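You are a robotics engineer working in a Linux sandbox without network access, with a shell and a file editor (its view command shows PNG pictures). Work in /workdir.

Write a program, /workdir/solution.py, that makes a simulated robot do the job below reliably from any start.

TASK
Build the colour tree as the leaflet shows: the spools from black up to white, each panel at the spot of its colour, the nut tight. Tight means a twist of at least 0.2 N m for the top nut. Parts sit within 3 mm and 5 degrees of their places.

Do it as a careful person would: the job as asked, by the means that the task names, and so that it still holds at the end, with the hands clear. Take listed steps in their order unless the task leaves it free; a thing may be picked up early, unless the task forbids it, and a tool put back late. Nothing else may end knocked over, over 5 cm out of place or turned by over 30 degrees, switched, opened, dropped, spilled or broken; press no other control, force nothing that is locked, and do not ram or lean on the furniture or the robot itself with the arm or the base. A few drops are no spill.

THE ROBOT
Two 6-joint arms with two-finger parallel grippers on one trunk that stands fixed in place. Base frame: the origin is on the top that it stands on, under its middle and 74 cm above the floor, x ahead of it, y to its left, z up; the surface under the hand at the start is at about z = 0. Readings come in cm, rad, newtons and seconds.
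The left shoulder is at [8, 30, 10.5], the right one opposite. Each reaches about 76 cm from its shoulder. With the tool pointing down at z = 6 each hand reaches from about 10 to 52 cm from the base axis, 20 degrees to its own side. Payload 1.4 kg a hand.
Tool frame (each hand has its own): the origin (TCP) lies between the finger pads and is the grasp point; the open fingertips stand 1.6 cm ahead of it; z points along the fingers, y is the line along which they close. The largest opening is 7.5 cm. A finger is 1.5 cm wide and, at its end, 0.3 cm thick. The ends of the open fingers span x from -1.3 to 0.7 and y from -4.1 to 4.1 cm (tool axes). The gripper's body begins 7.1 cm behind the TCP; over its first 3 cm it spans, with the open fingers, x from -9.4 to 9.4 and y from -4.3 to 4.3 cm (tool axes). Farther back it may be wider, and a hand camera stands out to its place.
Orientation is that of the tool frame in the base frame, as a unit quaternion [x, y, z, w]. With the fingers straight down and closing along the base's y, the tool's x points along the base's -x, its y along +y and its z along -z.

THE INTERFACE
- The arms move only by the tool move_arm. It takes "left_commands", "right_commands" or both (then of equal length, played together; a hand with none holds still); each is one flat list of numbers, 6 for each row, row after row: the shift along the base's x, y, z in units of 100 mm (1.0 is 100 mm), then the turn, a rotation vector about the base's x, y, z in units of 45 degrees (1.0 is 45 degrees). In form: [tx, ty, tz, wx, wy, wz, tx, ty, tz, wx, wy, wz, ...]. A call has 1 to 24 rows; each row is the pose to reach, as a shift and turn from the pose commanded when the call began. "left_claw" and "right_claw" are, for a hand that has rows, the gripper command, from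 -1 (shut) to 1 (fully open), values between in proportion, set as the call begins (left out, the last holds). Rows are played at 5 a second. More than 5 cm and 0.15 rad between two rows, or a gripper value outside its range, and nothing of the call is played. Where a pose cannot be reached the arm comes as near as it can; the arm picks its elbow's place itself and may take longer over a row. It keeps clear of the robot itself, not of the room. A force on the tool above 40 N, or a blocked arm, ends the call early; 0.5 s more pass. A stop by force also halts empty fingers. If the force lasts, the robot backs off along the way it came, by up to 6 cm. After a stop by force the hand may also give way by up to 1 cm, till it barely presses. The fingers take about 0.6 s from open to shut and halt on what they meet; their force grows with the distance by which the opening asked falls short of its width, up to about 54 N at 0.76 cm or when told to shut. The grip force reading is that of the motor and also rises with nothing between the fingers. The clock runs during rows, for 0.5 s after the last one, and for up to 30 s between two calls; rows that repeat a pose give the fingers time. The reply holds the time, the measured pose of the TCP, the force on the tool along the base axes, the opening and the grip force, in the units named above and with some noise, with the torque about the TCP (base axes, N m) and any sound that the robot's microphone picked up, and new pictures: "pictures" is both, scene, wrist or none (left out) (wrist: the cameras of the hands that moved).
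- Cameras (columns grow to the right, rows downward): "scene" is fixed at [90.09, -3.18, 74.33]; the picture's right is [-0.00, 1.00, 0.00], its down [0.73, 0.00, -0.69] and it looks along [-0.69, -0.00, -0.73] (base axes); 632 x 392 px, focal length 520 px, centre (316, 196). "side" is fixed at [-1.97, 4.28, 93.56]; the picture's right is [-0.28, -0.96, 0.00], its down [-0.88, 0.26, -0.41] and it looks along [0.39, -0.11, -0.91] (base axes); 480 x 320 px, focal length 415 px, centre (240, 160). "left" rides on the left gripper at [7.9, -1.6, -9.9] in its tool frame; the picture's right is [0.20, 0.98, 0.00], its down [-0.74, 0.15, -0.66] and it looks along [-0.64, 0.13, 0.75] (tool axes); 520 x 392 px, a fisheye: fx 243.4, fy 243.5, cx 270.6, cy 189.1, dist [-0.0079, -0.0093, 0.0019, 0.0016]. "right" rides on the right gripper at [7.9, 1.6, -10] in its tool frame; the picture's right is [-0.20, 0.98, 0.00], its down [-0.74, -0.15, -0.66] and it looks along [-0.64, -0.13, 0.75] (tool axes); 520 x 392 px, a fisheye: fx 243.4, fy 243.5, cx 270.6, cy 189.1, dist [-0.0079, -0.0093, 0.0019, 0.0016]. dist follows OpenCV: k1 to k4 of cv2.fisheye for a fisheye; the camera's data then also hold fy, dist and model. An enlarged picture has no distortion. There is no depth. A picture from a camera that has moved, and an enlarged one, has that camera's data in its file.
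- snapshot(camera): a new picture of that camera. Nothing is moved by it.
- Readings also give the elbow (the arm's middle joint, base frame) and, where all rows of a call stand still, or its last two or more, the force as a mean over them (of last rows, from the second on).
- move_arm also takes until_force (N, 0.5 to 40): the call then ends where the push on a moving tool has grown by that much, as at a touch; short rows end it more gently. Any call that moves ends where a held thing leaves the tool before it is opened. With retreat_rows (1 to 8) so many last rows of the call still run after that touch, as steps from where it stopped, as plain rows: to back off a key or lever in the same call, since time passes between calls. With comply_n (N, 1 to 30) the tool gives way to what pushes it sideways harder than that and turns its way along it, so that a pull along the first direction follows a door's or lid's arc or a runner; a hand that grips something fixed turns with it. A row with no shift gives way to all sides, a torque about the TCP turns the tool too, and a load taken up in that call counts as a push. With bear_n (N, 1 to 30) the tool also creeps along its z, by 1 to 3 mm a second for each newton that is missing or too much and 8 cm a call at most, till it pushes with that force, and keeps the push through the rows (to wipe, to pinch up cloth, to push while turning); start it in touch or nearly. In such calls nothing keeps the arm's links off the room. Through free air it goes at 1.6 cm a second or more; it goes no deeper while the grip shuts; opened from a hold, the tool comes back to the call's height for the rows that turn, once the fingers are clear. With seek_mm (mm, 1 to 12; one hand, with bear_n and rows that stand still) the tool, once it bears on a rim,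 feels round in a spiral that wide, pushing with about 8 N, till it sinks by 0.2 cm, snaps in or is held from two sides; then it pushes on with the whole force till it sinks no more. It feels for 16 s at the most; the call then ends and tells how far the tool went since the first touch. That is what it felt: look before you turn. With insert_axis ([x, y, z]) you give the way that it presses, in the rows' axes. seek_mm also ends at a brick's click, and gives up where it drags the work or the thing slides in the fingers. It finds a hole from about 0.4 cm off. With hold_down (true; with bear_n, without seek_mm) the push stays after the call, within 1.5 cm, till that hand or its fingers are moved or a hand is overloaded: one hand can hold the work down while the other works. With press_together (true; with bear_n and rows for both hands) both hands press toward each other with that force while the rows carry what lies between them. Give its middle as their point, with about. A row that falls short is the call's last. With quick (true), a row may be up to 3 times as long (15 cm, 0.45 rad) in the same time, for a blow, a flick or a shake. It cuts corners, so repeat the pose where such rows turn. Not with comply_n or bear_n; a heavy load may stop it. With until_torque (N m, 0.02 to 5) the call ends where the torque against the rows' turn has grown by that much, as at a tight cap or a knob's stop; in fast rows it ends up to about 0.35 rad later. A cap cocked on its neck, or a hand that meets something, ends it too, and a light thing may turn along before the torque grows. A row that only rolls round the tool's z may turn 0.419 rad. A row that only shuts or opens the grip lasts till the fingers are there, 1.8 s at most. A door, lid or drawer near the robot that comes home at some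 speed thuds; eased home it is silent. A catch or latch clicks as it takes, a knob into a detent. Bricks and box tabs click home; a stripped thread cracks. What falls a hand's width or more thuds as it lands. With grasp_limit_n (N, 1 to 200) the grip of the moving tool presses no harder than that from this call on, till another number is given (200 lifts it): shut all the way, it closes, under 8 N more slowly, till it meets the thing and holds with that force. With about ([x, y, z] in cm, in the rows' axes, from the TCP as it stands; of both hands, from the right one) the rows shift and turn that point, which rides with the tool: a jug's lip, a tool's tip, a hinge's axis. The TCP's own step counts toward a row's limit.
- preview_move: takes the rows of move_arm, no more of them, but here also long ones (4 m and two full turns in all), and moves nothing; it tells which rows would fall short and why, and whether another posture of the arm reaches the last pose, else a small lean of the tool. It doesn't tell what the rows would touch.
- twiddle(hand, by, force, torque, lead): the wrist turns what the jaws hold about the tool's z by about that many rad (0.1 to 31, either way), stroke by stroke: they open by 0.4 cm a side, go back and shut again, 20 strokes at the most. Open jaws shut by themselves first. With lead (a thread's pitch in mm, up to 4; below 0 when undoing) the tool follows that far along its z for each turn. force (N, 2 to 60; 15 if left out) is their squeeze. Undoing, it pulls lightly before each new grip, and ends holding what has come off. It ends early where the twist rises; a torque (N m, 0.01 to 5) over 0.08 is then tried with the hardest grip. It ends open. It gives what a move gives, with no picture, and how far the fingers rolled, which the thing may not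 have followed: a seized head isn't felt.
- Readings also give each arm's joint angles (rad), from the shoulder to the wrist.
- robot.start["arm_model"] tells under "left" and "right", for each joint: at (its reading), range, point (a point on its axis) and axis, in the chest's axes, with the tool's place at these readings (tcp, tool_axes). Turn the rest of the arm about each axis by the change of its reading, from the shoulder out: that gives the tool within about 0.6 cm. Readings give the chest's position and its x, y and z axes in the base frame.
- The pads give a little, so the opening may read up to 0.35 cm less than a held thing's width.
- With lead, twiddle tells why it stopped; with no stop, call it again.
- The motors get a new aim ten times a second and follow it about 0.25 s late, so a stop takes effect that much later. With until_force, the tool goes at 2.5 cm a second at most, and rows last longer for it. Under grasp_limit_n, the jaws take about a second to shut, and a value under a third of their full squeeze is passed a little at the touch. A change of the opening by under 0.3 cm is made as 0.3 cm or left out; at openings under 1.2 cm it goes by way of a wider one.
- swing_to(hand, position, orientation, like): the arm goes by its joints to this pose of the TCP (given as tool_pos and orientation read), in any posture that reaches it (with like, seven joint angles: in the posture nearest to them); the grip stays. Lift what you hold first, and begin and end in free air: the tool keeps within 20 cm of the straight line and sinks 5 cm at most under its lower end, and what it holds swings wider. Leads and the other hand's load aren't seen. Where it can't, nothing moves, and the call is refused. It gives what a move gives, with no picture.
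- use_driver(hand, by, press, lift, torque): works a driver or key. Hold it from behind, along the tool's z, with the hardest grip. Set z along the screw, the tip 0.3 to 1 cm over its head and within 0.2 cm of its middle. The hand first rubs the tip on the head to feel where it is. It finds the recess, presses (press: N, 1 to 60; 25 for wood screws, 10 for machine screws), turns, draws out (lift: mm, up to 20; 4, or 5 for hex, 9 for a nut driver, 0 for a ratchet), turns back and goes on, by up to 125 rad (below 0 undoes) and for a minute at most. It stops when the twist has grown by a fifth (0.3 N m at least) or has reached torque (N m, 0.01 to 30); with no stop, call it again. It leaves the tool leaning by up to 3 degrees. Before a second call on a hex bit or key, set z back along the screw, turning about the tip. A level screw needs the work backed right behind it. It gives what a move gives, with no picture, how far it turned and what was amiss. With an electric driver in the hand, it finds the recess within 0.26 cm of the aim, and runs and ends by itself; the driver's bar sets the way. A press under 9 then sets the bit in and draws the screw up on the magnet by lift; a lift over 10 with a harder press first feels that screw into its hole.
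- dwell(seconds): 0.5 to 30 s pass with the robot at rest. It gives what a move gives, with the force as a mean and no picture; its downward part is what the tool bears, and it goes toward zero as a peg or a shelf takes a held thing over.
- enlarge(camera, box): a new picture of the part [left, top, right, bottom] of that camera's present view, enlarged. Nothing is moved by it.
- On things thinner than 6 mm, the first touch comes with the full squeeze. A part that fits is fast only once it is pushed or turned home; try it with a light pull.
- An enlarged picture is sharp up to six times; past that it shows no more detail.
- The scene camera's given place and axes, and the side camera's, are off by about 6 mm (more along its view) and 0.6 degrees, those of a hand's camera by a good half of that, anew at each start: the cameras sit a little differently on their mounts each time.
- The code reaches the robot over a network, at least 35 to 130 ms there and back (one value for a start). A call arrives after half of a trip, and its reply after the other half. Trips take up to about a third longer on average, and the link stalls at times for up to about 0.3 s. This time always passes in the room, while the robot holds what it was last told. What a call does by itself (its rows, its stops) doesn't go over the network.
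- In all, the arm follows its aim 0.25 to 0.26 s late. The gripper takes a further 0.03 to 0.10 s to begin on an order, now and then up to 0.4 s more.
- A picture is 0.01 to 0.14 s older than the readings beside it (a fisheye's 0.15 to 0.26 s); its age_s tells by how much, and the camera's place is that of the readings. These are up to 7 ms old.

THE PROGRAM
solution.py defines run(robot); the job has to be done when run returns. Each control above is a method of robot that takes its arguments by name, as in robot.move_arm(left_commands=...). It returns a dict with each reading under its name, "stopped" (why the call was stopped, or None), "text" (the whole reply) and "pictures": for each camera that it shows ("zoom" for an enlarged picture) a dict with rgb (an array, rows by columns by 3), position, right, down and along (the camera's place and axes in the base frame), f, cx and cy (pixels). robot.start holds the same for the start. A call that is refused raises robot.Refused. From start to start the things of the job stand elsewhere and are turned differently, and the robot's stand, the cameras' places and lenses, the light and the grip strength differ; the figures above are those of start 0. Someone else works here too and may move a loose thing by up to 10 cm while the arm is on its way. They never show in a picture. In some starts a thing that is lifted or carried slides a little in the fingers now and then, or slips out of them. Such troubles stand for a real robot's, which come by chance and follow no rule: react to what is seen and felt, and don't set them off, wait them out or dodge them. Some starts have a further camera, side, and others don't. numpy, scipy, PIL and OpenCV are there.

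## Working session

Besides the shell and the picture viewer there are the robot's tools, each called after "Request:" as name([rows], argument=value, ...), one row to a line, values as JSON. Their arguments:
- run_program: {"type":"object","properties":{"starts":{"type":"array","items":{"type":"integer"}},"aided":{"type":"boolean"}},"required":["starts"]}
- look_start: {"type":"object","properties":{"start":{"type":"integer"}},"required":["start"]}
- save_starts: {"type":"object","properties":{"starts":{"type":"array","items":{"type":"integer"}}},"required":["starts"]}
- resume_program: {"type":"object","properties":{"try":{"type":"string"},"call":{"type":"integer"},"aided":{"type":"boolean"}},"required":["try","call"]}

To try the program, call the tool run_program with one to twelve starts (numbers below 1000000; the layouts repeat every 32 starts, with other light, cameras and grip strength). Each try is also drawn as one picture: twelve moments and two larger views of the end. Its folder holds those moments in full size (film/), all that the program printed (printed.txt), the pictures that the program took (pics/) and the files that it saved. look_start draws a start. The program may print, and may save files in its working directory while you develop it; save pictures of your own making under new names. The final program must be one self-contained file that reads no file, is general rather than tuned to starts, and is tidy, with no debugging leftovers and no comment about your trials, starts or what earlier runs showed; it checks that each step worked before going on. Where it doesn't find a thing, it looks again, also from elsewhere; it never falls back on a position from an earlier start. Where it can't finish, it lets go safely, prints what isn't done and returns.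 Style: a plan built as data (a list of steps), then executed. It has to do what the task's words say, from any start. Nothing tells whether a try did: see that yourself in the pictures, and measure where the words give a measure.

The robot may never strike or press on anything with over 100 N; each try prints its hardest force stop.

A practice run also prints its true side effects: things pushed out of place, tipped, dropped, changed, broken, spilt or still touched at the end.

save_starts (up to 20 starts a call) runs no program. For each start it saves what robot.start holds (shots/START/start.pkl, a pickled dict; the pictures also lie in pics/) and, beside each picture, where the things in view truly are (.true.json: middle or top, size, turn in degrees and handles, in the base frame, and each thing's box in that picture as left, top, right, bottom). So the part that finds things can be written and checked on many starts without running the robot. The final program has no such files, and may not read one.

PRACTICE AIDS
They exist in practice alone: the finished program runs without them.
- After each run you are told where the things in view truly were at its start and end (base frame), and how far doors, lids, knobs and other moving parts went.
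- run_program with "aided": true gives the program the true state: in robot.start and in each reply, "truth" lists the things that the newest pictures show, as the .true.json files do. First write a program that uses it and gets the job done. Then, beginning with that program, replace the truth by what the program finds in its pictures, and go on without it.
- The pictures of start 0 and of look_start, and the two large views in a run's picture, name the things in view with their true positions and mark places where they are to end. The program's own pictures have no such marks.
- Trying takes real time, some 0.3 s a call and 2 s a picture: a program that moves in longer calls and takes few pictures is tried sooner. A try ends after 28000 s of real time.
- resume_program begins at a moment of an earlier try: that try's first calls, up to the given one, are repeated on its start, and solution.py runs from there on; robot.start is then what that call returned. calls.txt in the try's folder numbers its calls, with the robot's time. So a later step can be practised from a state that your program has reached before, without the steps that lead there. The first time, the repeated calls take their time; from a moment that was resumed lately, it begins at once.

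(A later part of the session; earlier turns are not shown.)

```bash
cd /workdir; cat src/g_grasp.py src/i_survey.py src/j_plan.py
```

```text
# ---------------------------------------------------------------- choosing how to hold a part
# A hold is the tool's pose in the part's frame. A way is a few tool poses that must all be free.

YAW_STEP = 12 * DEG
YAWS = pose(R=np.array([rz(k * YAW_STEP) for k in range(30)]))
# The nut is turned in strokes that swing the leaning hand so far to each side.
SWING = 4 * YAW_STEP
TIP_ABOVE = dict(dict.fromkeys(SPOOLS, 0.5), disc=0.0, nut=0.55)
PANEL_OPENING, PANEL_RELEASE = 3.0, 1.8
HAND_OVER_COST = 0.8


def opening_for(name):
    return PANEL_OPENING if name in COLOURS else min(FULL_OPENING, 2 * RADIUS[name] + 2.2)


def round_holds(name):
    """Holds with the fingertips' lowest corner just over the table, leaning more or less."""
    holds = []
    for tilt in (10, 18, 25, 31, 37, 42, 0, -12, -24, -35):
        R = ry(np.pi - tilt * DEG)
        holds.append(pose(TIP_ABOVE[name] * Z - R @ (np.interp(tilt, (-12, 10), (-0.7, 0.6)), 0, FINGERTIP), R))
    return np.array(holds)


def backed(tools, distance):
    """Where the tool stands before it moves in to a hold, and after it has let go."""
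    return tools @ pose(-distance * Z)


@functools.lru_cache
def panel_holds(colour):
    """Holds with both pads well on the panel's faces, and what each is worth for pushing it home."""
    upper = itertools.product((-60, -45, -30, -15, 0, 8, 15, 22, 30, 37, 45, 60, 75),
                              np.arange(-1, 4, 0.8), (13, 12.3, 11.4, 10.4, 9.3, 8.2, 7.1))
    lower = itertools.product((-135, -90, 90, 135, 180), (-0.5, 1.5), (1.5, 3, 5, 8))
    holds = np.array([pose((x, 0, z), ry(np.pi - a * DEG) @ rz(roll))
                      for a, x, z in (*upper, *lower) for roll in (0, np.pi)])
    pads = at(holds, [(0, 0, 1.3), (-1.1, 0, 0.2), (0.5, 0, 0.2), (0, 0, -0.3)])
    on_face = (clearance(pads[:, :, None], 0, SHAPE[colour]) < 0.01).all(-1)
    body = hand_solids(PANEL_OPENING, 0)[4:] + [box((6, -3, -13), (11, 3, -8))]
    balls = load_balls(colour)
    free = clearance(at(np.linalg.inv(holds), balls[:, :3]), balls[:, 3], body) > 1.3
    holds = holds[on_face & free]
    depth = (clearance(at(holds, [(-0.5, 0, -1.3), (-0.5, 0, -2.2)])[:, :, None], 0, SHAPE[colour]) < 0.01).sum(-1)
    return holds, 0.08 * depth - 0.1 * (np.abs(holds[:, 0, 3]) - 0.5).clip(0)


def beside(hold, holds):
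    """For each of the holds, whether a second hand has room there while one hand is at `hold`."""
    balls = hand_balls(PANEL_OPENING, 0)
    balls = balls[balls[:, 1] >= 0]
    hand = hand_solids(PANEL_OPENING, 0)[2:] + [box((6, -3, -13), (10.5, 3, -8.3))]
    points = at(inv(hold) @ holds, balls[:, :3])
    points[..., 1] = np.abs(points[..., 1])
    return clearance(points, balls[:, 3], hand, 1.3) > 1.1


@functools.lru_cache
def hold_pairs(colour):
    holds = panel_holds(colour)[0]
    return np.array([beside(hold, holds) for hold in holds])


def merit(arm, ways, solids, opening):
    """For each way, how comfortably the arm follows it: up to 1.5, or -inf if it cannot."""
    q = posture(arm.base(), np.stack(np.broadcast_arrays(*ways), -3))
    room = arm.room(q).min(-1) / 0.12
    free, off = np.zeros(room.shape), np.zeros(room.shape)
    if (room > 0).any():
        free[room > 0] = arm.clearance(q[room > 0], solids, opening).min(-1)
        off[room > 0] = arm.clearance(q[room > 0], arm.keep_out(), opening).min(-1)
    least = np.minimum(room, free)
    worth = least.clip(0, 1) + 0.06 * room.clip(0, 4) + 0.1 * free.clip(0, 2.5) - 0.08 * (3 - off).clip(0)
    return np.where(least > 0.05, worth, -np.inf)


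def best_pick(scene, name, T, holds, merits):
    """The arm and hold of the highest merit that the controller allows."""
    order = np.argsort(-merits, axis=None)[:min(60, np.isfinite(merits).sum())]
    for side, k in zip(*np.unravel_index(order, (2, len(holds)))):
        scene.arms[1 - side].park()
        if scene.arms[side].allowed(T @ approach(name, holds[k]), T @ holds[k]):
            return scene.arms[side], holds[k]
    raise Trouble('no hand can reach it')


def obstacles(arm, name):
    return arm.scene.things(name) + arm.scene.fixtures


def approach(name, holds):
    """From where the hand looks at a part before it moves in: its fingers are clear of the part there."""
    if name not in COLOURS:
        return shifted(backed(holds, 3), 3 * Z)
    distances = np.arange(5, 12.0)
    tips = at(holds[..., None, :, :] @ pose(-distances[:, None] * Z), [(0, 0, FINGERTIP), (-2, 0, 0), (-4, 0, -2), (-6, 0, -4)])
    return holds @ pose(-distances[(clearance(tips, 0, SHAPE[name]) > 1.8).argmax(-1)][..., None] * Z)


def pick_merit(arm, name, T, holds):
    solids = obstacles(arm, name) + ([TABLE] if name in COLOURS else [])
    return merit(arm, [T @ approach(name, holds), T @ holds, shifted(T @ holds, 3 * Z)], solids, opening_for(name))


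def slot_entry(slot):
    """Where a panel begins its way into the slot: above it and a little away from the trunk."""
    return slot @ pose((1.5, 0, FOOT_H - SLOT_FLOOR + 1.3))


def slot_merit(arm, colour, holds):
    slot = arm.scene.place_of(colour)
    ways = [slot_entry(slot) @ holds, shifted(slot @ holds, 2.9 * Z), slot @ holds, backed(slot @ holds, 3.5)]
    return merit(arm, ways, obstacles(arm, colour) + [TABLE], PANEL_RELEASE)


def rod_merit(arm, name, holds):
    """For each hold, and each turn of the part about the rod."""
    tools = arm.scene.lying['foot'] @ YAWS @ holds[..., None, :, :]
    ways = [shifted(tools, z * Z) for z in (ROD_TOP + 1.8, max(SEAT[name], 12.2))]
    solids = [s for s in obstacles(arm, name) if norm(s.centre[:2] - arm.scene.lying['foot'][:2, 3]) > 0.5]
    merits = merit(arm, ways, solids, opening_for(name))
    return minimum_filter1d(merits, 2 * round(SWING / YAW_STEP) + 1, mode='wrap') if name == 'nut' else merits


def panel_values(scene, colour, hand_overs):
    """For each arm and hold, how good the best way into the slot is, with so many hand-overs at most."""
    holds, worth = panel_holds(colour)
    values = np.array([slot_merit(arm, colour, holds) + worth for arm in scene.arms])
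    for _ in range(hand_overs):
        passed = np.where(hold_pairs(colour), values[::-1, None], -np.inf).max(-1)
        values = np.maximum(values, np.minimum(passed, 1.5) + 0.5 * worth - HAND_OVER_COST)
    return values


def choose_panel_pick(scene, colour):
    holds = panel_holds(colour)[0]
    picks = np.array([pick_merit(arm, colour, scene.lying[colour], holds) for arm in scene.arms])
    for hand_overs in (0, 3):
        total = picks + panel_values(scene, colour, hand_overs)
        if total.max() > 3 - HAND_OVER_COST:
            break
    return best_pick(scene, colour, scene.lying[colour], holds, total)


def choose_meeting(giver, taker):
    """The taker's hold on the giver's panel, and the panel's pose in free air for the hand-over."""
    scene, colour, given = giver.scene, giver.load, inv(giver.grip)
    holds = panel_holds(colour)[0]
    values = np.where(beside(given, holds), panel_values(scene, colour, 2)[scene.arms.index(taker)], -np.inf)
    rng, n = np.random.default_rng(2), 5000
    places = pose(rng.uniform((20, -14, 24), (38, 14, 38), (n, 3)), Rotation.random(n, rng).as_matrix()) @ pose(-7 * Z)
    solids = scene.things() + scene.fixtures
    gives = merit(giver, [places @ given, places @ approach(colour, given)], solids, PANEL_OPENING)
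    places, gives = places[gives > 1.2], gives[gives > 1.2]
    for k in np.argsort(-values)[:min(30, np.isfinite(values).sum())]:
        takes = merit(taker, [places @ holds[k], places @ approach(colour, holds[k])], solids, PANEL_OPENING)
        total = gives + takes - 0.01 * places[:, 2, 3]
        for j in np.argsort(-total)[:min(8, (takes > 1.1).sum())]:
            other = giver.solids(colour, posture(giver.base(), places[j] @ given))
            if taker.clearance(posture(taker.base(), places[j] @ holds[k]), other, PANEL_OPENING) > 0.6:
                return holds[k], places[j]
    raise Trouble('there is no way to hand it over')


def round_values(scene, name, T):
    """For each arm and hold of a turned part at T: the merit of the pick, and that of the whole way to the rod."""
    holds = round_holds(name)
    picks = np.array([pick_merit(arm, name, T, YAWS @ holds[:, None]) for arm in scene.arms])
    return picks, picks + [rod_merit(arm, name, holds).max(-1, keepdims=True) for arm in scene.arms]


def choose_round_pick(scene, name):
    """The arm and hold for a turned part. A pick that does not lead to the rod costs a second one."""
    picks, totals = round_values(scene, name, scene.lying[name])
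    second = max(rod_merit(arm, name, round_holds(name)).max() for arm in scene.arms) - HAND_OVER_COST
    holds = (YAWS @ round_holds(name)[:, None]).reshape(-1, 4, 4)
    return best_pick(scene, name, scene.lying[name], holds, np.maximum(totals, picks + second))


# ---------------------------------------------------------------- surveying the table

def record(camera, view):
    return Survey(view, [solid for arm in camera.scene.arms for solid in arm.solids()])


def scan(arm):
    """Takes the hand's camera along an arc above the table, and pauses for each view."""
    for a in (-1, -0.35, 0.35, 1):
        q = posture(arm.base(), arm.base() @ pose(R=rz(a)) @ pose((24, 0, 13), ry(np.pi - 28 * DEG)))
        if arm.room(q) > 0 and arm.clearance(q[None], arm.surroundings())[0] > 2:
            arm.travel(q)
            yield arm
    arm.park()


def tour(arm, point, stops):
    """Takes the hand's camera to very different postures from which it sees the point, and pauses in each."""
    q, _ = arm.vantages(point, 24, 52, 0.55)
    seen = [arm.joints()]
    for stop in range(min(stops, len(q))):
        novelty = norm(q[:, None] - np.array(seen), axis=-1).min(1)
        seen.append(q[novelty.argmax() if stop else novelty.argmin()])
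        arm.travel(seen[-1], margin=3.5)
        yield arm
    arm.park()


def find_foot(scene):
    """Looks for the foot with one camera after another: first where it was, if that is known."""
    known = [scene.lying['foot']] if 'foot' in scene.lying else []
    for camera in itertools.chain(scene.fixed, *map(scan, scene.arms)):
        for guess in known + [T for _, T in sweep([record(camera, camera.picture())], foot_template(), 60, 2)]:
            views = camera.pictures(corners('foot', guess))
            if views:
                own = doubt(guess, [1.5, 1.5, 0], [0, 0, 4 * DEG])
                T, _, found = refine(views, scene.tree(), guess, own, camera.doubt(guess), scene.blockers('foot'))
                if found.support > (0.4 if known else 0.5) and found.count > 120:
                    if not known or norm(gap(T, known[0]) * [8, 8, 8, 1, 1, 1]) > 0.4:
                        scene.set_foot(T)
                    return
    raise Trouble('the foot is not to be seen')


def photograph(scene):
    """Pictures of the whole table. On the way each camera learns its errors from the foot."""
    foot, surveys = scene.lying['foot'], []
    for camera in itertools.chain(scene.fixed, *(tour(arm, at(foot, 4 * Z), 4) for arm in scene.arms)):
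        views = camera.pictures(corners('foot', foot))
        if views and camera.register(views) and camera in scene.arms:
            surveys.append(record(camera, views[0]))
    for camera in scene.fixed:
        tiles = [box((x, y, 0), (x + 28, y + 32, 4)).corners for x in (1, 27) for y in foot[1, 3] + np.arange(-58, 30, 28)]
        surveys += [record(camera, view) for view in [camera.picture(), *camera.pictures(*tiles)]]
    for arm in itertools.chain(*map(scan, scene.arms)):
        surveys += [record(arm, arm.picture()), record(arm, arm.picture((140, 0, 400, 200)))]
    return surveys


def find_parts(scene, surveys, names):
    for name in names:
        scene.lying.pop(name, None)
    for colour in (name for name in names if name in COLOURS):
        T = find_panel(surveys, colour, scene.things())
        if T is not None:
            scene.lying[colour] = T
    for colour in (name for name in names if name in COLOURS and name in scene.lying and not scene.placed(name)):
        scene.lying[colour] = scene.stands[colour] = examine(surveys, colour, scene.lying[colour], scene.things(colour))[1]
    scene.lying.update(find_rounds(surveys, [name for name in names if name in RADIUS], scene.things()))


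def survey(scene):
    """Finds the foot and all parts that are still to be built in, looking again from elsewhere for any missing."""
    for arm in scene.arms:
        arm.park()
    find_foot(scene)
    for arm in scene.arms:
        arm.park()
    scene.fence(*UNKNOWN)
    names = [name for name in (*COLOURS, *RADIUS) if name not in scene.built and not scene.holder(name)]
    left_on_tree = {name: scene.lying[name] for name in names if scene.placed(name)}
    surveys = photograph(scene)
    find_parts(scene, surveys, names)
    for x in (18, 38):
        if set(names) <= set(scene.lying):
            break
        for y in scene.lying['foot'][1, 3] + np.array([-36, -12, 12, 36]):
            for arm in tour(scene.arms[int(y < 0)], np.array([x, y, 2]), 2):
                surveys += [record(arm, view) for view in arm.pictures(np.array([x, y, 2]) + 13 * BEVELS)]
        find_parts(scene, surveys, names)
    scene.lying = left_on_tree | scene.lying
    scene.fence()


# ---------------------------------------------------------------- the steps

def raise_hands(scene):
    for arm in scene.arms:
        arm.rise()


def fetch_round(scene, name):
    """Gets a turned part into a hand that can put it on the rod; from afar, by way of the table's middle."""
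    for _ in range(3):
        arm = scene.holder(name)
        if arm is None:
            arm, hold = choose_round_pick(scene, name)
            take(arm, name, hold)
        if rod_merit(arm, name, inv(arm.grip)).max() > 0:
            return arm
        places = free_places(scene, name)
        places = places[(pick_merit(arm, name, places[:, None] @ YAWS, inv(arm.grip)) > 0.8).any(1)][::2]
        values = np.array([round_values(scene, name, T)[1].max() for T in places])
        set_down(arm, places[values > values.max(initial=0) - 0.15][:, None] @ YAWS)
    raise Trouble('no hand gets it to the rod')


def fetch_panel(scene, colour):
    """Gets a panel into a hand that can put it in its slot, passing it from hand to hand as often as that needs."""
    arm = scene.holder(colour)
    if arm is None:
        arm, hold = choose_panel_pick(scene, colour)
        take(arm, colour, hold)
    for _ in range(5):
        if slot_merit(arm, colour, inv(arm.grip)) > 0:
            return arm
        arm = hand_over(arm)
        check_grip(arm)
    raise Trouble('no hand gets it to its slot')


def thread_on(scene, name):
    if not scene.placed(name):
        put_on_rod(fetch_round(scene, name))
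    if not sits_well(scene, name):
        raise Trouble('it does not sit in its place')


def plug_in(scene, colour):
    if not scene.placed(colour):
        put_in_slot(fetch_panel(scene, colour))
    true_up(scene, colour)


def screw_on(scene, name):
    if not scene.placed(name):
        start_on_thread(fetch_round(scene, name))
    holds = round_holds(name)
    merits = np.array([rod_merit(arm, name, holds).max(-1) for arm in scene.arms])
    side, k = np.unravel_index(merits.argmax(), merits.shape)
    scene.arms[1 - side].park()
    screw_down(scene.arms[side], holds[k])


def clear_hands(scene):
    for arm in scene.arms:
        arm.park()


Step = collections.namedtuple('Step', 'title action part', defaults=[None])
PLAN = [Step('raise the hands', raise_hands),
        Step('find the parts', survey),
        *(Step(f'put the {name} spool on the rod', thread_on, name) for name in SPOOLS),
        *(Step(f'put the {colour} panel in its slot', plug_in, colour)
          for colour in ('yellow', 'orange', 'red', 'purple', 'blue', 'green')),
        Step('put the disc on the rod', thread_on, 'disc'),
        Step('screw the nut on tight', screw_on, 'nut'),
        *(Step(f'see that the {colour} panel still stands upright', plug_in, colour) for colour in COLOURS),
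        Step('clear the hands', clear_hands)]
ATTEMPTS = 5


# ---------------------------------------------------------------- carrying out the plan

def back_off(arm):
    """Gets a hand clear after trouble. It keeps its part only if that is still in the fingers and free to lift."""
    name = arm.load
    if name:
        balls = load_balls(name)
        caught = clearance(at(arm.held(), balls[:, :3]), 0, arm.scene.things()) < -0.3
        if gripping(arm) and not caught:
            return arm.glide(shifted(arm.tool(), 2.5 * Z), keep=0)
        arm.scene.lying[name], arm.load = arm.held(), None
    arm.jaws(min(FULL_OPENING, arm.width() + 1.5))
    arm.withdraw()


def regain_footing(scene):
    """After trouble: backs the hands off, looks at the whole table anew, and at how a part lies in a hand."""
    for arm in sorted(scene.arms, key=lambda arm: bool(arm.load)):
        with contextlib.suppress(Trouble):
            back_off(arm)
    survey(scene)
    for arm in scene.arms:
        if arm.load:
            review_grip(arm)


def carry_out(scene, step):
    for attempt in range(ATTEMPTS):
        try:
            if attempt:
                regain_footing(scene)
            if step.part is None:
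                step.action(scene)
            elif step.part in scene.lying or scene.holder(step.part):
                step.action(scene, step.part)
            else:
                raise Trouble('it is not to be found')
            return True
        except (Trouble, scene.robot.Refused) as trouble:
            print(f'Trouble with "{step.title}": {trouble}')
    return False


def give_up(scene, steps):
    """Puts what the hands hold on the table, draws them back, and tells what is left undone."""
    for arm in scene.arms:
        with contextlib.suppress(Trouble, scene.robot.Refused):
            if arm.load:
                sides = [pose(R=ry(a * DEG)) for a in ((0, 90, 180, 270) if arm.load in COLOURS else (0,))]
                sides = np.array([shifted(T, -corners(arm.load, T)[:, 2].min() * Z) for T in sides])
                set_down(arm, free_places(scene, arm.load)[:, None, None] @ YAWS[:, None] @ sides)
            arm.park()
    print('Not done:', '; '.join(step.title for step in steps))


def run(robot):
    scene = Scene(robot)
    for index, step in enumerate(PLAN):
        if not carry_out(scene, step):
            return give_up(scene, PLAN[index:])
    print('The colour tree is built.')
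```

```bash
cd /workdir; cat src/h_skills.py
```

```text
# ---------------------------------------------------------------- looking at a thing

def grip_doubt(arm):
    """A held part lies flat between the pads, but it may have slid or turned along them."""
    tool = arm.tool()
    return doubt(arm.held(), [0.4, 0.15, 0.4], np.radians([1, 4, 1]), tool[:3, 3], tool[:3, :3])


def look(cameras, name, T, own):
    """The fit of a part that is believed to be at T, give or take `own`, by the cameras that have it in sight."""
    points = corners(name, T)
    sightings = [(camera.pictures(points), camera.doubt(T)) for camera in cameras if camera.sight(points, name) > 0.4]
    return agree(sightings, model_of(name), T, own, cameras[0].scene.blockers(name))


def locate(arm, name, T, own):
    """The pose of a part as a hand near it has it. The hand sees a panel edge-on, so other cameras help."""
    if name in COLOURS:
        helped = look(arm.scene.fixed, name, T, own)
        T, own = helped.T, helped.cov
    found = fit(arm.pictures(corners(name, T)), model_of(name), T, arm.doubt(T) + own, arm.scene.blockers(name))
    if not found.good:
        raise Trouble('it is not where it was')
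    return found.T


def gripping(arm):
    return abs(arm.width() - thickness(arm.load) + 0.1) < 0.25


def check_width(arm):
    if not gripping(arm):
        raise Trouble('it is not between the fingers')


def check_grip(arm):
    """Makes sure that the part is still in the hand, and measures how it lies there."""
    check_width(arm)
    with contextlib.suppress(Trouble):
        arm.grip = inv(arm.tool()) @ locate(arm, arm.load, arm.held(), grip_doubt(arm))
    return arm.held()


def post_observer(arm, name, T, points, novelty=0.0):
    """Brings a hand's camera to where it sees these points of a part at T, and a panel from the side."""
    q, eyes = arm.vantages(points.mean(0), 20, 55, 0.35)
    solids = arm.scene.things(name) + arm.scene.other(arm).solids(name)
    way = at(inv(T), eyes)
    worth = np.abs(unit(way)[:, 1]).clip(0, 0.6) - 0.01 * norm(way, axis=1)
    worth += novelty * norm(eyes - arm.aimed().eye, axis=1).clip(0, 20)
    seen = np.array([1 - hidden(points, eye, solids).mean() for eye in eyes])
    if seen.any():
        arm.travel(q[np.argmax(seen + worth)], margin=3.5)


def review_grip(arm):
    """Measures with the other hand's help how a part lies in the hand, where it may have slid far."""
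    other, name, T = arm.scene.other(arm), arm.load, arm.held()
    post_observer(other, name, T, corners(name, T))
    found = look([other, *arm.scene.fixed], name, T, 10 * grip_doubt(arm) + arm.doubt(T))
    other.park()
    arm.grip = inv(arm.tool()) @ locate(arm, name, found.T, found.cov)


def measure(name, T, cov, focus, cameras):
    """Where a part near T is against the foot, by each of the cameras that sees the focus points."""
    scene, sightings = cameras[0].scene, []
    foot = scene.lying['foot']
    for camera in cameras:
        if camera is scene.holder(name) or camera.sight(focus, name) > 0.3:
            regions = [np.r_[corners(name, T), corners('foot', foot)], corners(name, T)]
            views = camera.pictures(*regions, *[focus] * (not np.array_equal(focus, regions[1])))
            anchor = views and camera.register(views)
            if anchor:
                sightings.append((views, carried(anchor.cov, foot, T) + doubt(T, 0.02, 0.1 * DEG)))
    found = agree(sightings, model_of(name), T, cov, scene.blockers(name))
    if not found.good:
        raise Trouble('the cameras do not see it where it should be')
    return found.T


def watch(arm, focus, helpers):
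    """Measures where the held part is."""
    check_width(arm)
    T = measure(arm.load, arm.held(), grip_doubt(arm) + arm.doubt(arm.held()), focus, [arm, *helpers])
    arm.grip = inv(arm.tool()) @ T
    return T


# ---------------------------------------------------------------- taking a part

def thickness(name):
    return THICK if name in COLOURS else 2 * RADIUS[name]


def close_on(arm, name, T, hold):
    arm.settle(T @ (approach(name, hold) @ pose(Z) if name in COLOURS else backed(hold, 3)), 0.3)
    arm.settle(T @ hold, 0.2, 1.3 * DEG)
    if abs(arm.jaws(0, grasp_limit_n=200 if name in COLOURS else 25) - thickness(name) + 0.1) > 0.25:
        raise Trouble('the fingers did not get hold of it')
    arm.load, arm.grip = name, inv(arm.tool()) @ T


def upright(T):
    """A leaning panel's pose once it has been set straight in its slot."""
    return pose(at(T, 0.8 * Z) - 0.8 * Z, rz(heading(T[:3, 0])))


def slot_is_empty(arm, T):
    """Whether the slot of a stand lies open at T, as far as any camera can tell."""
    scene, model, told = arm.scene, model_of('empty slot'), []
    for camera in (arm, *scene.fixed):
        if len(Samples(camera.aimed(), model, T, scene.blockers()).uv) > 10:
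            views = camera.pictures(at(T, 1.6 * Z + 2.5 * BEVELS))
            own = doubt(T, [0.3, 0.3, 0.05], np.radians([0.1, 0.1, 2]))
            told.append(fit(views, model, T, camera.doubt(T) + own, scene.blockers()).support > 0.5)
            if told[-1]:
                break
    return any(told) or not told


def draw_out(arm, T):
    """Pulls a panel out of its stand, which is light and comes along if the tab is canted."""
    for cant in (0, 2, -2):
        tool = T @ pose(R=rx(cant * DEG)) @ inv(arm.grip)
        if cant:
            arm.settle(tool, 0.3)
        arm.glide(shifted(tool, 3.5 * Z), 0.4)
        if slot_is_empty(arm, T):
            return
        arm.glide(shifted(tool, 0.6 * Z), 0.4)
        if arm.strained():
            return arm.glide(shifted(tool, 3.5 * Z))
        arm.glide(tool)
    let_go(arm, T, PANEL_OPENING)
    raise Trouble('it sticks in its stand')


def grasp(arm, name, hold):
    scene, T = arm.scene, arm.scene.lying[name]
    own = resting_doubt(name, T, 0.6)
    arm.jaws(opening_for(name))
    if name in COLOURS:
        post_observer(arm, name, T, corners(name, T))
        found = look([arm], name, T, resting_doubt(name, T, 1.2))
        if found.count > 80 and (not found.good or norm(gap(found.T, T)[3:]) > 2):
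            raise Trouble('it is not where it was')
        T, own = found.T, found.cov + doubt(T, 0.2, 0.3 * DEG)
    arm.go(upright(T) @ approach(name, hold))
    scene.lying[name] = locate(arm, name, T, own)
    close_on(arm, name, upright(scene.lying[name]), hold)


def take(arm, name, hold):
    grasp(arm, name, hold)
    T = upright(arm.scene.lying.pop(name))
    if name in COLOURS:
        draw_out(arm, T)
    else:
        arm.glide(shifted(arm.tool(), 3.5 * Z), 0.6)
    check_grip(arm)


def hand_over(giver):
    name, taker = giver.load, giver.scene.other(giver)
    check_grip(giver)
    hold, place = choose_meeting(giver, taker)
    giver.go(place @ inv(giver.grip))
    taker.jaws(PANEL_OPENING)
    taker.go(check_grip(giver) @ approach(name, hold))
    T = locate(taker, name, giver.held(), giver.doubt(giver.held()) + grip_doubt(giver))
    close_on(taker, name, T, hold)
    giver.jaws(PANEL_OPENING)
    giver.load = None
    giver.glide(giver.tool() @ giver.grip @ approach(name, inv(giver.grip)))
    giver.park()
    return taker


# ---------------------------------------------------------------- putting a part in its place

STROKE, HOVER = 1.3, 0.35


def steer(arm, T, within, *sights):
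    """Lowers the held part to T in the same short stroke again and again, and mends the aim
    by what is seen: the joints' friction and play then act alike each time."""
    arm.glide(shifted(T, STROKE * Z) @ inv(arm.grip), keep=0)
    aim = shifted(arm.aim, -0.75 * STROKE * Z)
    for count in range(8):
        arm.slide(aim, STROKE * np.array([0.6, 0.9, 0.9, 0.7, 0.5, 0.3, 0.15, 0.05, 0, 0]))
        miss = gap(T, watch(arm, *sights))
        askew = norm(miss[:3]) > (1.3 + 0.3 * count) * DEG
        if norm(miss[3:5]) < within * (1 + count / 6) and abs(miss[5]) < 0.2 and not askew:
            return
        aim = shifted(swung(aim, miss[:3] * askew, (aim @ arm.grip)[:3, 3]), miss[3:] * (0.8 if count > 1 else 1))
    raise Trouble('it does not come to rest over its place')


def enter(arm, T, push, depth, within, *sights):
    """Sets the held part just over the mouth T of its place, and pushes until it is in by `depth`.
    If it lands beside the mouth, the next push begins farther to the other side."""
    aim = shifted(T, HOVER * Z)
    for _ in range(5):
        steer(arm, aim, within, *sights)
        arm.slide(arm.aim, np.linspace(0, -HOVER - push, 7)[1:])
        miss = gap(T, watch(arm, *sights))[3:]
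        if miss[2] > depth:
            return
        arm.slide(arm.aim, [0.5, 1.0, 1.5])
        aim = shifted(aim, (0.7 * miss * (1, 1, 0)).clip(-0.08, 0.08))
    raise Trouble('it does not go in')


def let_go(arm, T, opening):
    arm.jaws(opening)
    arm.scene.lying[arm.load], arm.load = T, None
    arm.withdraw()


def inspect(scene, name, T, play):
    """Measures a part that has been let go on the tree, with a hand's camera brought near if need be."""
    points, side = corners(name, T), int(T[1, 3] < scene.lying['foot'][1, 3] + 0.01)
    scene.built.discard(name)
    for observer in (None, scene.arms[side], scene.arms[1 - side]):
        if observer:
            scene.other(observer).park()
            post_observer(observer, name, T, points, novelty=0.02)
        with contextlib.suppress(Trouble):
            if observer or max(arm.sight(points, name) for arm in scene.arms) > 0.5:
                scene.lying[name] = measure(name, T, play, points, scene.arms + scene.fixed)
                return scene.lying[name]
    raise Trouble('it is not to be seen in its place')


def sits_well(scene, name):
    place = scene.place_of(name)
    play = doubt(place, [0.05, 0.05, 0.3], np.radians([2, 1, 0.6] if name in COLOURS else 0.3), axes=place[:3, :3])
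    T = inspect(scene, name, place, play)
    well = norm((corners(name, T) - corners(name, place)).mean(0)) < 0.2 and norm(gap(T, place)[:3]) < 3 * DEG
    if well:
        scene.built.add(name)
    return well


def rod_axis(arm, name, hold):
    """The foot's frame, turned about the rod so that the hold suits the arm best."""
    return arm.scene.lying['foot'] @ YAWS[rod_merit(arm, name, hold).argmax()]


def set_on_tip(arm, axis, *entry):
    sights = at(axis, (ROD_TOP + 0.5) * Z + 1.2 * BEVELS), arm.scene.fixed
    arm.go(shifted(axis, (ROD_TOP + 1.8) * Z) @ inv(arm.grip))
    watch(arm, *sights)
    enter(arm, shifted(axis, ROD_TOP * Z), *entry, *sights)


def put_on_rod(arm):
    scene, name = arm.scene, arm.load
    axis = rod_axis(arm, name, inv(arm.grip))
    set_on_tip(arm, axis, 0.7, 0.35, 0.13)
    heights = np.arange(ROD_TOP - 0.8, SEAT[name] + 0.15, -0.2)
    tools = np.array([shifted(axis, z * Z) @ inv(arm.grip) for z in heights])
    q = posture(arm.base(), tools)
    good = (arm.room(q) > 0) & (arm.clearance(q, scene.things() + [TABLE], opening_for(name)) > 0.3)
    last = np.argmin(np.r_[good, False]) - 1
    for k in range(last % 10, last + 1, 10):
        arm.glide(tools[k])
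    let_go(arm, scene.place_of(name), opening_for(name))


def press_home(arm):
    """Pushes the held panel to its slot's floor. As it is let go, the fingers once more come near, to right it."""
    slot = arm.scene.place_of(arm.load)
    arm.slide(arm.aim, np.linspace(0, slot[2, 3] - arm.held()[2, 3] - 0.15, 6)[1:])
    arm.jaws(PANEL_RELEASE)
    arm.jaws(THICK + 0.5)
    let_go(arm, slot, PANEL_RELEASE)


def put_in_slot(arm):
    scene, name = arm.scene, arm.load
    slot = scene.place_of(name)
    mouth = shifted(slot, (FOOT_H - SLOT_FLOOR) * Z)
    focus = at(mouth, list(itertools.product((-1.9, 0, 1.9), (-0.4, 0.4), (0.1, 1.5))))
    arm.go(slot_entry(slot) @ inv(arm.grip))
    post_observer(scene.other(arm), name, slot, focus)
    sights = focus, [scene.other(arm)] + scene.fixed
    watch(arm, *sights)
    enter(arm, mouth, 0.55, 0.27, 0.05, *sights)
    press_home(arm)


def true_up(scene, colour):
    """Takes hold of a panel again while it leans in its slot or stands too high."""
    slot, (holds, worth) = scene.place_of(colour), panel_holds(colour)
    for _ in range(4):
        if sits_well(scene, colour):
            return
        merits = [pick_merit(arm, colour, slot, holds) + slot_merit(arm, colour, holds) + worth for arm in scene.arms]
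        arm, hold = best_pick(scene, colour, slot, holds, np.array(merits))
        grasp(arm, colour, hold)
        press_home(arm)
    raise Trouble('it does not sit in its place')


def free_places(scene, name):
    """Upright poses on the open table, where either hand has room to come by."""
    points = np.array(list(itertools.product(range(16, 46, 3), range(-44, 45, 4), [0])), float)
    room = clearance(points[:, None] + Z, RADIUS.get(name, 7), scene.things() + scene.fixtures, 6)
    return pose(points[room > min(4.5, room.max() - 1)])


def set_down(arm, places):
    """Lowers the held part to the table at the best of these resting poses, and lets it go."""
    name, hold = arm.load, inv(arm.grip)
    places = places.reshape(-1, 4, 4)
    merits = pick_merit(arm, name, places, hold)
    if not np.isfinite(merits).any():
        raise Trouble('there is no free place for it')
    T = places[merits.argmax()]
    arm.scene.other(arm).park()
    arm.go(shifted(T, 3 * Z) @ hold)
    arm.settle(shifted(T, 0.1 * Z) @ hold, 0.2)
    let_go(arm, T, opening_for(name))


# ---------------------------------------------------------------- the nut

PITCH, NUT_GRIP, TWIST = 0.125, 35, 0.3


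def swing(arm, axis, z, hold, end, **options):
    """Takes the hand round the rod to one end of a stroke, in step with a nut at the height z."""
    now = heading((inv(axis) @ arm.tool() @ inv(hold))[:3, 0])
    angles = np.linspace(now, end, int(abs(end - now) / 0.11) + 2)[1:]
    arm.play(posture(arm.base(), np.array([axis @ pose(z * Z, rz(a)) @ hold for a in angles])), **options)


def start_on_thread(arm):
    """Sets the held nut on the rod's tip and gives it its first stroke."""
    axis = rod_axis(arm, 'nut', inv(arm.grip))
    set_on_tip(arm, axis @ pose(R=rz(SWING)), 0.45, 0.035, 0.07)
    z = arm.held()[2, 3]
    arm.scene.lying['nut'], arm.load = shifted(axis, z * Z), None
    swing(arm, axis, z - 0.15, inv(arm.grip), -SWING)
    arm.jaws(opening_for('nut'))
    arm.withdraw()


def nut_height(arm, z):
    """The height of the nut on its thread, which is thought to be z."""
    scene = arm.scene
    T = shifted(scene.lying['foot'], z * Z)
    scene.built.discard('nut')
    scene.lying['nut'] = measure('nut', T, doubt(T, [0.03, 0.03, 0.3], 0.3 * DEG), corners('nut', T), [arm, *scene.fixed])
    return scene.lying['nut'][2, 3] - scene.lying['foot'][2, 3]


def screw_down(arm, hold):
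    """Turns the nut stroke by stroke, until it is down and the twist has stopped two strokes running."""
    axis, opening = rod_axis(arm, 'nut', hold), opening_for('nut')
    first = axis @ pose(R=rz(SWING)) @ hold
    arm.jaws(opening)
    arm.go(shifted(backed(first, 3), (ROD_TOP + 1) * Z))
    z, stops = nut_height(arm, np.clip(arm.scene.lying['nut'][2, 3], SEAT['nut'], ROD_TOP)), 0
    arm.settle(shifted(first, z * Z), 0.2)
    for stroke in range(45):
        if abs(arm.jaws(0, grasp_limit_n=NUT_GRIP) - thickness('nut') + 0.15) > 0.3:
            raise Trouble('the fingers did not get hold of it')
        try:
            swing(arm, axis, z - 0.1, hold, -SWING, until_torque=TWIST)
            stops, z = 0, z - PITCH * SWING / np.pi
        except Stopped:
            stops += 1
        arm.jaws(opening)
        if stops or stroke % 4 == 3:
            z = nut_height(arm, z)
        if stops > 1:
            if z > SEAT['nut'] + 0.1:
                raise Trouble('it jams before it is down')
            arm.scene.built.add('nut')
            return arm.withdraw()
        swing(arm, axis, z, hold, SWING)
    raise Trouble('it does not get tight')
```

```bash
cd /workdir; cat dev/harn.py dev/spy.py dev/ed.py dev/lib.py dev/dbg.py dev/dry.py dev/m14.py dev/calls.py; ls runs | tail -30; du -sh runs; df -h . | tail -1
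```

```text
# ---- dev harness: truth-based survey, state saving, error notes
import os as _os
R=None
QUIET=[]
_print=print
def note(*a):
    with open('notes.txt','a') as f:_print(f"[{len(R.log)-1}]",*a,file=f)
def print(*a):note(*a);_print(f"[{len(R.log)-1}]",*a)
def terr(sc,name,T,ref=True):
    t=R.truth.get(LONG[name])
    if not t:return ''
    c=at(T,(2,0,6.75) if name in COLOURS else (0,0,HEIGHT[name]/2))
    return f"err{c-np.array(t['centre'])} tilt {lean(T)/DEG:.1f}/{t['tilt']}"+(f" yaw {wrap(heading(T[:3,0])-t['yaw']*DEG)/DEG:.1f}" if name in COLOURS else '')
_fit=fit;FITS=[]
RECS=Stream('fits.pkl')
_model_of=model_of
def model_of(name,*a):
    m=_model_of(name,*a);m.name=name;return m
_tree=Scene.tree
def _tr(self):
    m=_tree(self);m.name='foot';m.parts={n:inv(self.lying['foot'])@self.lying[n] for n in self.built};return m
Scene.tree=_tr
_sits=sits_well
def sits_well(sc,name):
    FITS.clear();ok=None
    try:ok=_sits(sc,name);return ok
    finally:g=gap(inv(sc.place_of(name))@sc.lying[name],np.eye(4));note(' sits',name,ok,fits(),g[3:],(g[:3]/DEG).round(1))
_picture=Camera.picture
def _pic(self,frame=None):
    v=_picture(self,frame);v.tag=len(R.log)-1;return v
Camera.picture=_pic
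def fit(views,model,prior,cov,blockers=(),*a,**k):
    f=_fit(views,model,prior,cov,blockers,*a,**k);FITS.append(f"{f.support:.2f}/{f.count}")
    n=getattr(model,'name',None)
    RECS.append(dict(views=[(v.tag,v.T.copy()) for v in views],name=n,parts=getattr(model,'parts',None),prior=prior,cov=cov,blockers=[(np.float32(b.corners),np.float32(b.planes)) for b in blockers],T=f.T,support=f.support,truth=R.truth.get(LONG.get(n)),call=len(R.log)-1))
    return f
def fits():
    s=' '.join(FITS[-8:]);FITS.clear();return s
_locate=locate
def locate(cam,name,T,own):
    FITS.clear()
    try:N=_locate(cam,name,T,own)
    except Trouble:note('locate failed',name,fits());raise
    note(' loc',cam.name[0],fits(),gap(N,T)[3:].round(1),terr(cam.scene,name,N));return N
_empty=slot_is_empty
def slot_is_empty(arm,T):
    FITS.clear();a=_empty(arm,T);note(' empty',a,fits(),'cant',round(arm.held()[2,1]/DEG,1));return a
_watch=watch
_look=look
def look(cams,name,T,own):
    FITS.clear();f=_look(cams,name,T,own)
    if f.count:note(' look',''.join(c.name[0] for c in cams),fits(),gap(f.T,T)[3:].round(1),terr(cams[0].scene,name,f.T))
    return f
def watch(arm,focus,*a):
    FITS.clear();b=arm.held()
    try:N=_watch(arm,focus,*a)
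    except Trouble:note('watch failed',fits());raise
    foot=arm.scene.lying['foot'];ref=slot_pose(foot,arm.load) if arm.load in COLOURS else foot
    rel=inv(ref)@N
    ax=rotvec(rel[:3,:3])/DEG if arm.load in COLOURS else np.array([lean(rel)/DEG])
    note('  w',min(FITS),len(FITS)//2,rel[:3,3],ax.round(1),'Fz',round(arm.scene.readings[arm.name+'_contact_force'][2]));return N
def audit(sc):
    if LONG['foot'] not in R.truth:return note('found',sorted(set(LONG)-set(sc.lying)),'missing')
    F=true_pose(R.truth[LONG['foot']],'foot');g=gap(sc.lying['foot'],F);A=F@inv(sc.lying['foot']);o=[]
    for n in (*COLOURS,*RADIUS):
        if n in sc.built or sc.holder(n):continue
        if n not in sc.lying:o.append(n[:3]+' MISSING');continue
        if LONG[n] not in R.truth:o.append(n[:3]+' ?');continue
        t=R.truth[LONG[n]];T=A@sc.lying[n];d=norm(at(T,(2,0,6.75) if n in COLOURS else (0,0,HEIGHT[n]/2))-t['centre']);y=wrap(heading(T[:3,0])-t['yaw']*DEG)/DEG
        o.append(f"{n[:3]} {d:.1f}"+(f"/{y:.0f}" if n in COLOURS else ''))
    note('survey foot',g[3:5].round(1),round(g[2]/DEG,1),' '.join(o),'base',[a.errors[15:17].round(1).tolist() for a in sc.arms],'t',round(sc.readings['time']))
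_survey=survey
def survey(sc,*a):
    import fcntl
    FITS.clear();lock=open(f'/tmp/lock{_os.getpid()%4}','w');fcntl.flock(lock,fcntl.LOCK_EX)
    try:_survey(sc,*a);audit(sc)
    finally:blurred.cache_clear();_ct.CDLL('libc.so.6').malloc_trim(0);lock.close()
_register=Camera.register
def _reg(self,views):
    f=_register(self,views)
    if not self.scene.built and not any(a.load for a in self.scene.arms):REG.append(f"{self.name[:2]}{FITS[-1]}")
    return f
REG=[];Camera.register=_reg
PLAN=[s._replace(action=survey) if s.action is _survey else s for s in PLAN]
_carry=carry_out
def carry_out(sc,step):
    k=[s.title for s in PLAN].index(step.title);note('>',step.title)
    if k>1:dump(sc,k)
    return _carry(sc,step)
_regain=regain_footing
def regain_footing(sc,*a):
    note('regain');return _regain(sc,*a)
def resume(r,path,k):
    sc=restore(r,path)
    for i,step in enumerate(PLAN[k:],k):
        if not carry_out(sc,step):return give_up(sc,PLAN[i:])
_run=run
def main(r):_run(r)
import ctypes as _ct
def dump(sc,tag):
    st=dict(sc={k:v for k,v in sc.__dict__.items() if k not in('robot','arms','fixed','readings','fixtures')},cams={c.name:{k:v for k,v in c.__dict__.items() if k not in('scene',)} for c in sc.arms+sc.fixed})
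    for c in st['cams'].values():c['lens']=dict(c['lens'].__dict__,rgb=None)
    st['call']=len(R.log)-1;_pk.dump(st,open(f'state_{tag}.pkl','wb'))
def restore(r,path):
    st=_pk.load(open(path,'rb'));sc=Scene.__new__(Scene);sc.__dict__.update(st['sc']);sc.built=set(sc.built);sc.robot,sc.readings=r,r.start;sc.dice=np.random.default_rng(0);sc.fence();sc.arms,sc.fixed=[],[]
    for n,d in st['cams'].items():
        c=(Arm if n in BASES else Camera).__new__(Arm if n in BASES else Camera);c.__dict__.update(d);c.scene=sc
        c.lens=View.__new__(View);c.lens.__dict__.update(d['lens']);(sc.arms if n in BASES else sc.fixed).append(c)
    return sc
def run(robot):
    global R
    R=Spy(robot)
    try:main(R)
    except Exception:note(_tb.format_exc());_print(_tb.format_exc()[-300:])
    note('cpu',round(_time.process_time()))


# ---- dev only: logs every call for replay
import pickle as _pk, traceback as _tb, time as _time
class Stream:
    def __init__(s,p):s.p=p;s.f=None;s.n=0
    def append(s,e):
        s.f=s.f or open(s.p,'wb');_pk.dump(e,s.f);s.f.flush();s.n+=1
    def __len__(s):return s.n
class Spy:
    def __init__(s,robot):
        s._r=robot;s.start=robot.start;s.Refused=robot.Refused;s.log=Stream('log.pkl');s.log.append(('start',{},robot.start));s.truth={}
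        s._see(robot.start)
    def _see(s,r):
        for t in r.get('truth',[]) or []:s.truth[t['name']]=t
    def __getattr__(s,name):
        f=getattr(s._r,name)
        def g(**k):
            try:r=f(**k)
            except s.Refused as e:
                s.log.append((name,k,'REFUSED '+str(e)));raise
            s._see(r)
            slim={a:b for a,b in r.items() if a!='text' or name!='move_arm' or r.get('stopped') or 'sound' in b or 'seek_mm' in k}
            if r.get('pictures'):slim['pictures']={c:dict(p,rgb=cv2.imencode('.png',np.ascontiguousarray(p['rgb']),[cv2.IMWRITE_PNG_COMPRESSION,1])[1]) for c,p in r['pictures'].items()}
            s.log.append((name,dict(k),slim));return r
        return g
    def save(s):pass
LONG={'foot':'colour tree foot','disc':'top disc','nut':'top nut',**{c:c+' colour panel' for c in COLOURS},**{c:c+' spool' for c in SPOOLS}}
def true_pose(t,name):
    R=rz(t['yaw']*DEG);c=np.array(t['centre'],float)
    if name in COLOURS:return pose(c-R@[2,0,6.75],R)
    return pose([c[0],c[1],t['foot_top_z'][0]],R)
np.set_printoptions(precision=2,suppress=True,linewidth=170)
def sub(p,a,b):
    p='/workdir/'+(p if '/' in p else 'src/'+p);s=open(p).read();assert s.count(a)==1,(p,a,s.count(a));open(p,'w').write(s.replace(a,b))
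def app(p,b):
    open('/workdir/src/'+p,'a').write(b)
import glob as _g
for _f in sorted(_g.glob('/workdir/src/*.py'))+['/workdir/dev/spy.py','/workdir/dev/dbg.py']:exec(compile(open(_f).read(),_f,'exec'))
import pickle,json,glob,time,sys
def draw(view,model,T,blockers=(),scale=1,im=None,col=None):
    if im is None:im=cv2.resize(np.uint8(np.clip(255*(view.rgb/255)**.8,0,255)),None,fx=scale,fy=scale,interpolation=cv2.INTER_CUBIC)
    s=Samples(view,model,T,blockers)
    if len(s.uv):
        o,w=s.candidates(3);m=(w*np.exp(-.5*o**2)).max(1)
        for u,k in zip(s.uv,m):
            cv2.circle(im,tuple(np.int32(((u+.5)*scale-.5)*16)),16,col or ((0,255,0) if k>.5 else (255,255,0) if k>.2 else (255,0,255)),-1,cv2.LINE_AA,4)
    return im
def sheet(ims,path,cols=3):
    h=max(i.shape[0] for i in ims);w=max(i.shape[1] for i in ims);rows=(len(ims)+cols-1)//cols
    M=np.zeros((h*rows,w*cols,3),np.uint8)
    for k,i in enumerate(ims):M[k//cols*h:k//cols*h+i.shape[0],k%cols*w:k%cols*w+i.shape[1]]=i
    cv2.imwrite(path,M[...,::-1])
np.set_printoptions(precision=2,suppress=True,linewidth=170)

def load(run):
    return unstream(f'/workdir/runs/{run}/log.pkl')
def unstream(p):
    o=[]
    with open(p,'rb') as f:
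        try:
            while 1:o.append(pickle.load(f))
        except (EOFError,pickle.UnpicklingError):pass
    return o[0] if isinstance(o[0],list) else o
def pic(p):
    return p if p['rgb'].ndim==3 else dict(p,rgb=cv2.imdecode(p['rgb'],cv2.IMREAD_COLOR))
class Stub:
    def __init__(s,start):s.start=start
def truths(run):
    th={}
    for n,k,r in load(run):
        if isinstance(r,dict):
            for t in r.get('truth') or []:th.setdefault(t['name'],t)
    return {n:true_pose(th[l],n) for n,l in LONG.items() if l in th}
class Replay:
    class Refused(Exception):pass
    class Done(BaseException):pass
    def __init__(s,run,upto=None):
        s.log=[e for e in load(run) if e[0]!='mark'];s.start=s.log[0][2];s.i=0;s.upto=upto or len(s.log)-1
    def __getattr__(s,name):
        def g(**k):
            if s.i>=s.upto:raise s.Done('end')
            s.i+=1;n,kk,r=s.log[s.i]
            if n!=name or kk.get('camera')!=k.get('camera'):raise s.Done(f'diverged at {s.i}: {n} vs {name}')
            if isinstance(r,str):raise s.Refused(r)
            return dict(r,text=r.get('text',''),pictures={c:pic(p) for c,p in (r.get('pictures') or {}).items()})
        return g
class Recs:
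    def __init__(s,d):
        d=d if d[0]=='/' else '/workdir/runs/'+d
        s.log=unstream(d+'/log.pkl');s.r=unstream(d+'/fits.pkl')
    def views(s,rec):
        out=[]
        for tag,T in rec['views']:
            v=View(pic(list(s.log[tag][2]['pictures'].values())[0]));v.T=T.copy();out.append(v)
        return out
    def model(s,rec):return tree_model(rec.get('parts') or {}) if rec['name']=='foot' else model_of(rec['name'])
    def blockers(s,rec):return [Solid(np.float64(c),np.float64(p)) for c,p in rec['blockers']]
    def show(s,rec,k=-1,T=None,scale=1):
        return draw(s.views(rec)[k],s.model(rec),rec['T'] if T is None else T,s.blockers(rec),scale)
def state(run,tag,call=None):
    """scene as dumped, with the readings of the last move up to call"""
    g={};exec(open('/workdir/dev/harn.py').read().split('def restore')[1].split('def run(')[0].join(['def restore','']),globals())
    log=load(run);rd=[e[2] for e in log[:(call or len(log))+1] if isinstance(e[2],dict) and 'time' in e[2] and 'left_tool_pos' in e[2]][-1]
    return restore(Stub(rd),f'/workdir/runs/{run}/state_{tag}.pkl')
def nearest(arm,q,opening=None,cargo=None):
    sc=arm.scene
    named=[(n,moved(SHAPE[n],T)) for n,T in sc.lying.items()]+[('stand',[s for T in sc.stands.values() for s in moved(STAND,T)]),('fix',FIXTURES),('leaf',sc.fixtures[len(FIXTURES):]),('table',[TABLE]),('other',sc.other(arm).solids())]
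    return sorted((round(float(arm.clearance(q[None],s,opening,cargo)[0]),2),n) for n,s in named)[:3]
Stub.preview_move=lambda s,**k:dict(text='')
# kinematic dry run of the whole plan on saved layouts; vision is mocked by belief
_n=__name__;__name__='x'
exec(open('/workdir/dev/m14.py').read())
Arm.USUAL=np.zeros(24)
class Fake:
    class Refused(Exception):pass
    def __init__(s,start):s.start=start;s.r={k:v for k,v in start.items() if k!='pictures'};s.r['stopped']=None;s.calls=0;s.sc=None;s.nut=16.1;s.rows=0
    def preview_move(s,**k):return dict(text='')
    def move_arm(s,**k):
        s.calls+=1;s.r=dict(s.r,stopped=None)
        for a in s.sc.arms:
            c=k.get(a.name+'_commands')
            if c is None:continue
            c=np.reshape(c,(-1,6));T0=a.reading();P=[T0]+[nudged(T0,np.r_[r[3:]*45*DEG,r[:3]*10]) for r in c];s.rows+=len(c)
            for A,B in zip(P,P[1:]):
                g=gap(B,A);assert norm(g[3:])<5 and norm(g[:3])<.15,g
            s.r[a.name+'_tool_pos']=P[-1][:3,3].tolist();s.r[a.name+'_orientation']=Rotation.from_matrix(P[-1][:3,:3]).as_quat().tolist()
            cl=k.get(a.name+'_claw')
            if cl is not None:
                w=(cl+1)/2*7.5
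                if w<.1:
                    th={**s.sc.lying,**{b.load:b.held() for b in s.sc.arms if b.load}}
                    n=min((n for n in th if n!='foot'),key=lambda n:clearance(P[-1][None,:3,3],0,moved(SHAPE[n],th[n]),20)-(n=='nut')*.3);w=thickness(n)-.1
                s.r[a.name+'_gripper_width']=w
            if 'until_torque' in k:
                s.nut=max(SEAT['nut'],s.nut-.1)
                if s.nut==SEAT['nut']:s.r['stopped']='stopped by torque'
        return s.r
def locate(cam,name,T,own):return T
def look(cams,name,T,own):return Fit(T,own,90,100)
def measure(name,T,cov,focus,cams,*a):
    if name=="nut" and not cams[0].scene.holder("nut"):return shifted(T,(cams[0].scene.robot.nut-T[2,3])*Z)
    return T
def slot_is_empty(*a):return True
def survey(sc,*a):
    for a in sc.arms:a.park()
def dry(s):
    sc=world(s);r=sc.robot=Fake(sc.robot.start);r.sc=sc;t=time.time()
    for a in sc.arms:a.errors=np.zeros(24)
    raise_hands(sc);survey(sc);o=[]
    for st in PLAN[2:]:
        if st.part and st.part not in sc.lying and st.part not in COLOURS:o.append(st.part+'?');continue
        c=r.calls
        try:st.action(sc,*[st.part]*bool(st.part));o.append(f"{(st.part or st.title)[:3]} {r.calls-c}")
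        except (Trouble,KeyError) as e:
            o.append(f"[{st.part} FAIL {e} {_tb.extract_tb(e.__traceback__)[2:4] and [f.name for f in _tb.extract_tb(e.__traceback__)[2:5]]}]");sc.lying.pop(st.part,None)
            for a in sc.arms:a.load=None;a.withdraw()
    print(s,' '.join(o),'rows',r.rows,'cpu',round(time.time()-t),flush=True)
if _n=='__main__':
    for s in sys.argv[1:]:dry(int(s))
exec(open('dev/lib.py').read())
def world(s):
    th={}
    for f in glob.glob(f'shots/{s}/pics/*.true.json'):
        for t in json.load(open(f))['things']:th[t['name']]=t
    sc=Scene(Stub(pickle.load(open(f'shots/{s}/start.pkl','rb'))));sc.lying={n:true_pose(th[l],n) for n,l in LONG.items() if l in th}
    sc.stands={c:sc.lying[c] for c in COLOURS if c in sc.lying};sc.fence();return sc
def desc(h):return f"{np.degrees(np.arctan2(h[0,2],-h[2,2])):.0f}{'+' if h[1,1]>0 else '-'}"
if __name__=='__main__':
  print({c:len(panel_holds(c)[0]) for c in COLOURS})
  for s in map(int,sys.argv[1:]):
    sc=world(s);o=[];t=time.time();foot=sc.lying['foot']
    for n in SPOOLS+('yellow','orange','red','purple','blue','green','disc','nut'):
        if n not in sc.lying:o.append(n[:3]+'?');continue
        try:
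            if n in RADIUS:
                arm,h=choose_round_pick(sc,n);direct=rod_merit(arm,n,h).max()>0
                o.append(f"{arm.name[0]}{np.degrees(np.arccos(-h[2,2])):.0f}:{pick_merit(arm,n,sc.lying[n],h[None])[0]:.1f}"+(f"/{rod_merit(arm,n,h).max():.1f}" if direct else 'R'))
                sc.lying[n]=shifted(foot,SEAT[n]*Z)
            else:
                arm,h=choose_panel_pick(sc,n);d=f"{n[:3]} {arm.name[0]}{desc(h)}:{pick_merit(arm,n,sc.lying[n],h[None])[0]:.1f}";del sc.lying[n]
                for k in range(4):
                    m=slot_merit(arm,n,h[None])[0]
                    if m>0:break
                    arm.load,arm.grip=n,inv(h);h,P=choose_meeting(arm,sc.other(arm));arm.load=None;arm=sc.other(arm);d+=f">{arm.name[0]}{desc(h)}"
                o.append(d+f"/{m:.1f}");sc.lying[n]=slot_pose(foot,n)
        except Trouble as e:o.append(f'{n} FAIL {e}')
    print(s,' '.join(o),round(time.time()-t))
# calls.py RUN a b [thing]
exec(open('/workdir/dev/lib.py').read())
a,b=int(sys.argv[2]),int(sys.argv[3]);th=LONG.get(sys.argv[4]) if len(sys.argv)>4 else None
with open(f'/workdir/runs/{sys.argv[1]}/log.pkl','rb') as f:
  for i in range(b+1):
    n,k,r=pickle.load(f)
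    if i<a or not isinstance(r,dict):continue
    t=[t for t in r.get('truth') or [] if t['name']==th];t=f"{t[0]['centre']} {t[0]['yaw']:.0f}/{t[0]['tilt']}" if t else ''
    if n=='move_arm':
        s='left' if 'left_commands' in k else 'right';c=k[s+'_commands']
        print(i,s[0],len(c)//6,np.round(np.array(c[-6:])*[10,10,10,45,45,45],1).tolist(),k.get(s+'_claw',''),'|',r[s+'_tool_pos'],np.round(r[s+'_contact_force']).astype(int).tolist(),r[s+'_gripper_width'],r[s+'_gripper_force'],t,(r['stopped'] or '')[:70])
    elif n=='snapshot':print(i,n,k.get('camera'),t)
024_start32
025_start32
026_start32
027_start32
028_start33
028_start40
029_start33
030_start40
031_start33
032_start33
032_start35
032_start46
033_start35
034_start32
034_start34
034_start35
034_start36
034_start37
034_start38
034_start39
034_start41
034_start42
034_start43
035_start36
035_start38
035_start41
035_start66
035_start70
035_start76
035_start77
16G	runs
/dev/vda        252G   18G   64G  22% /
```

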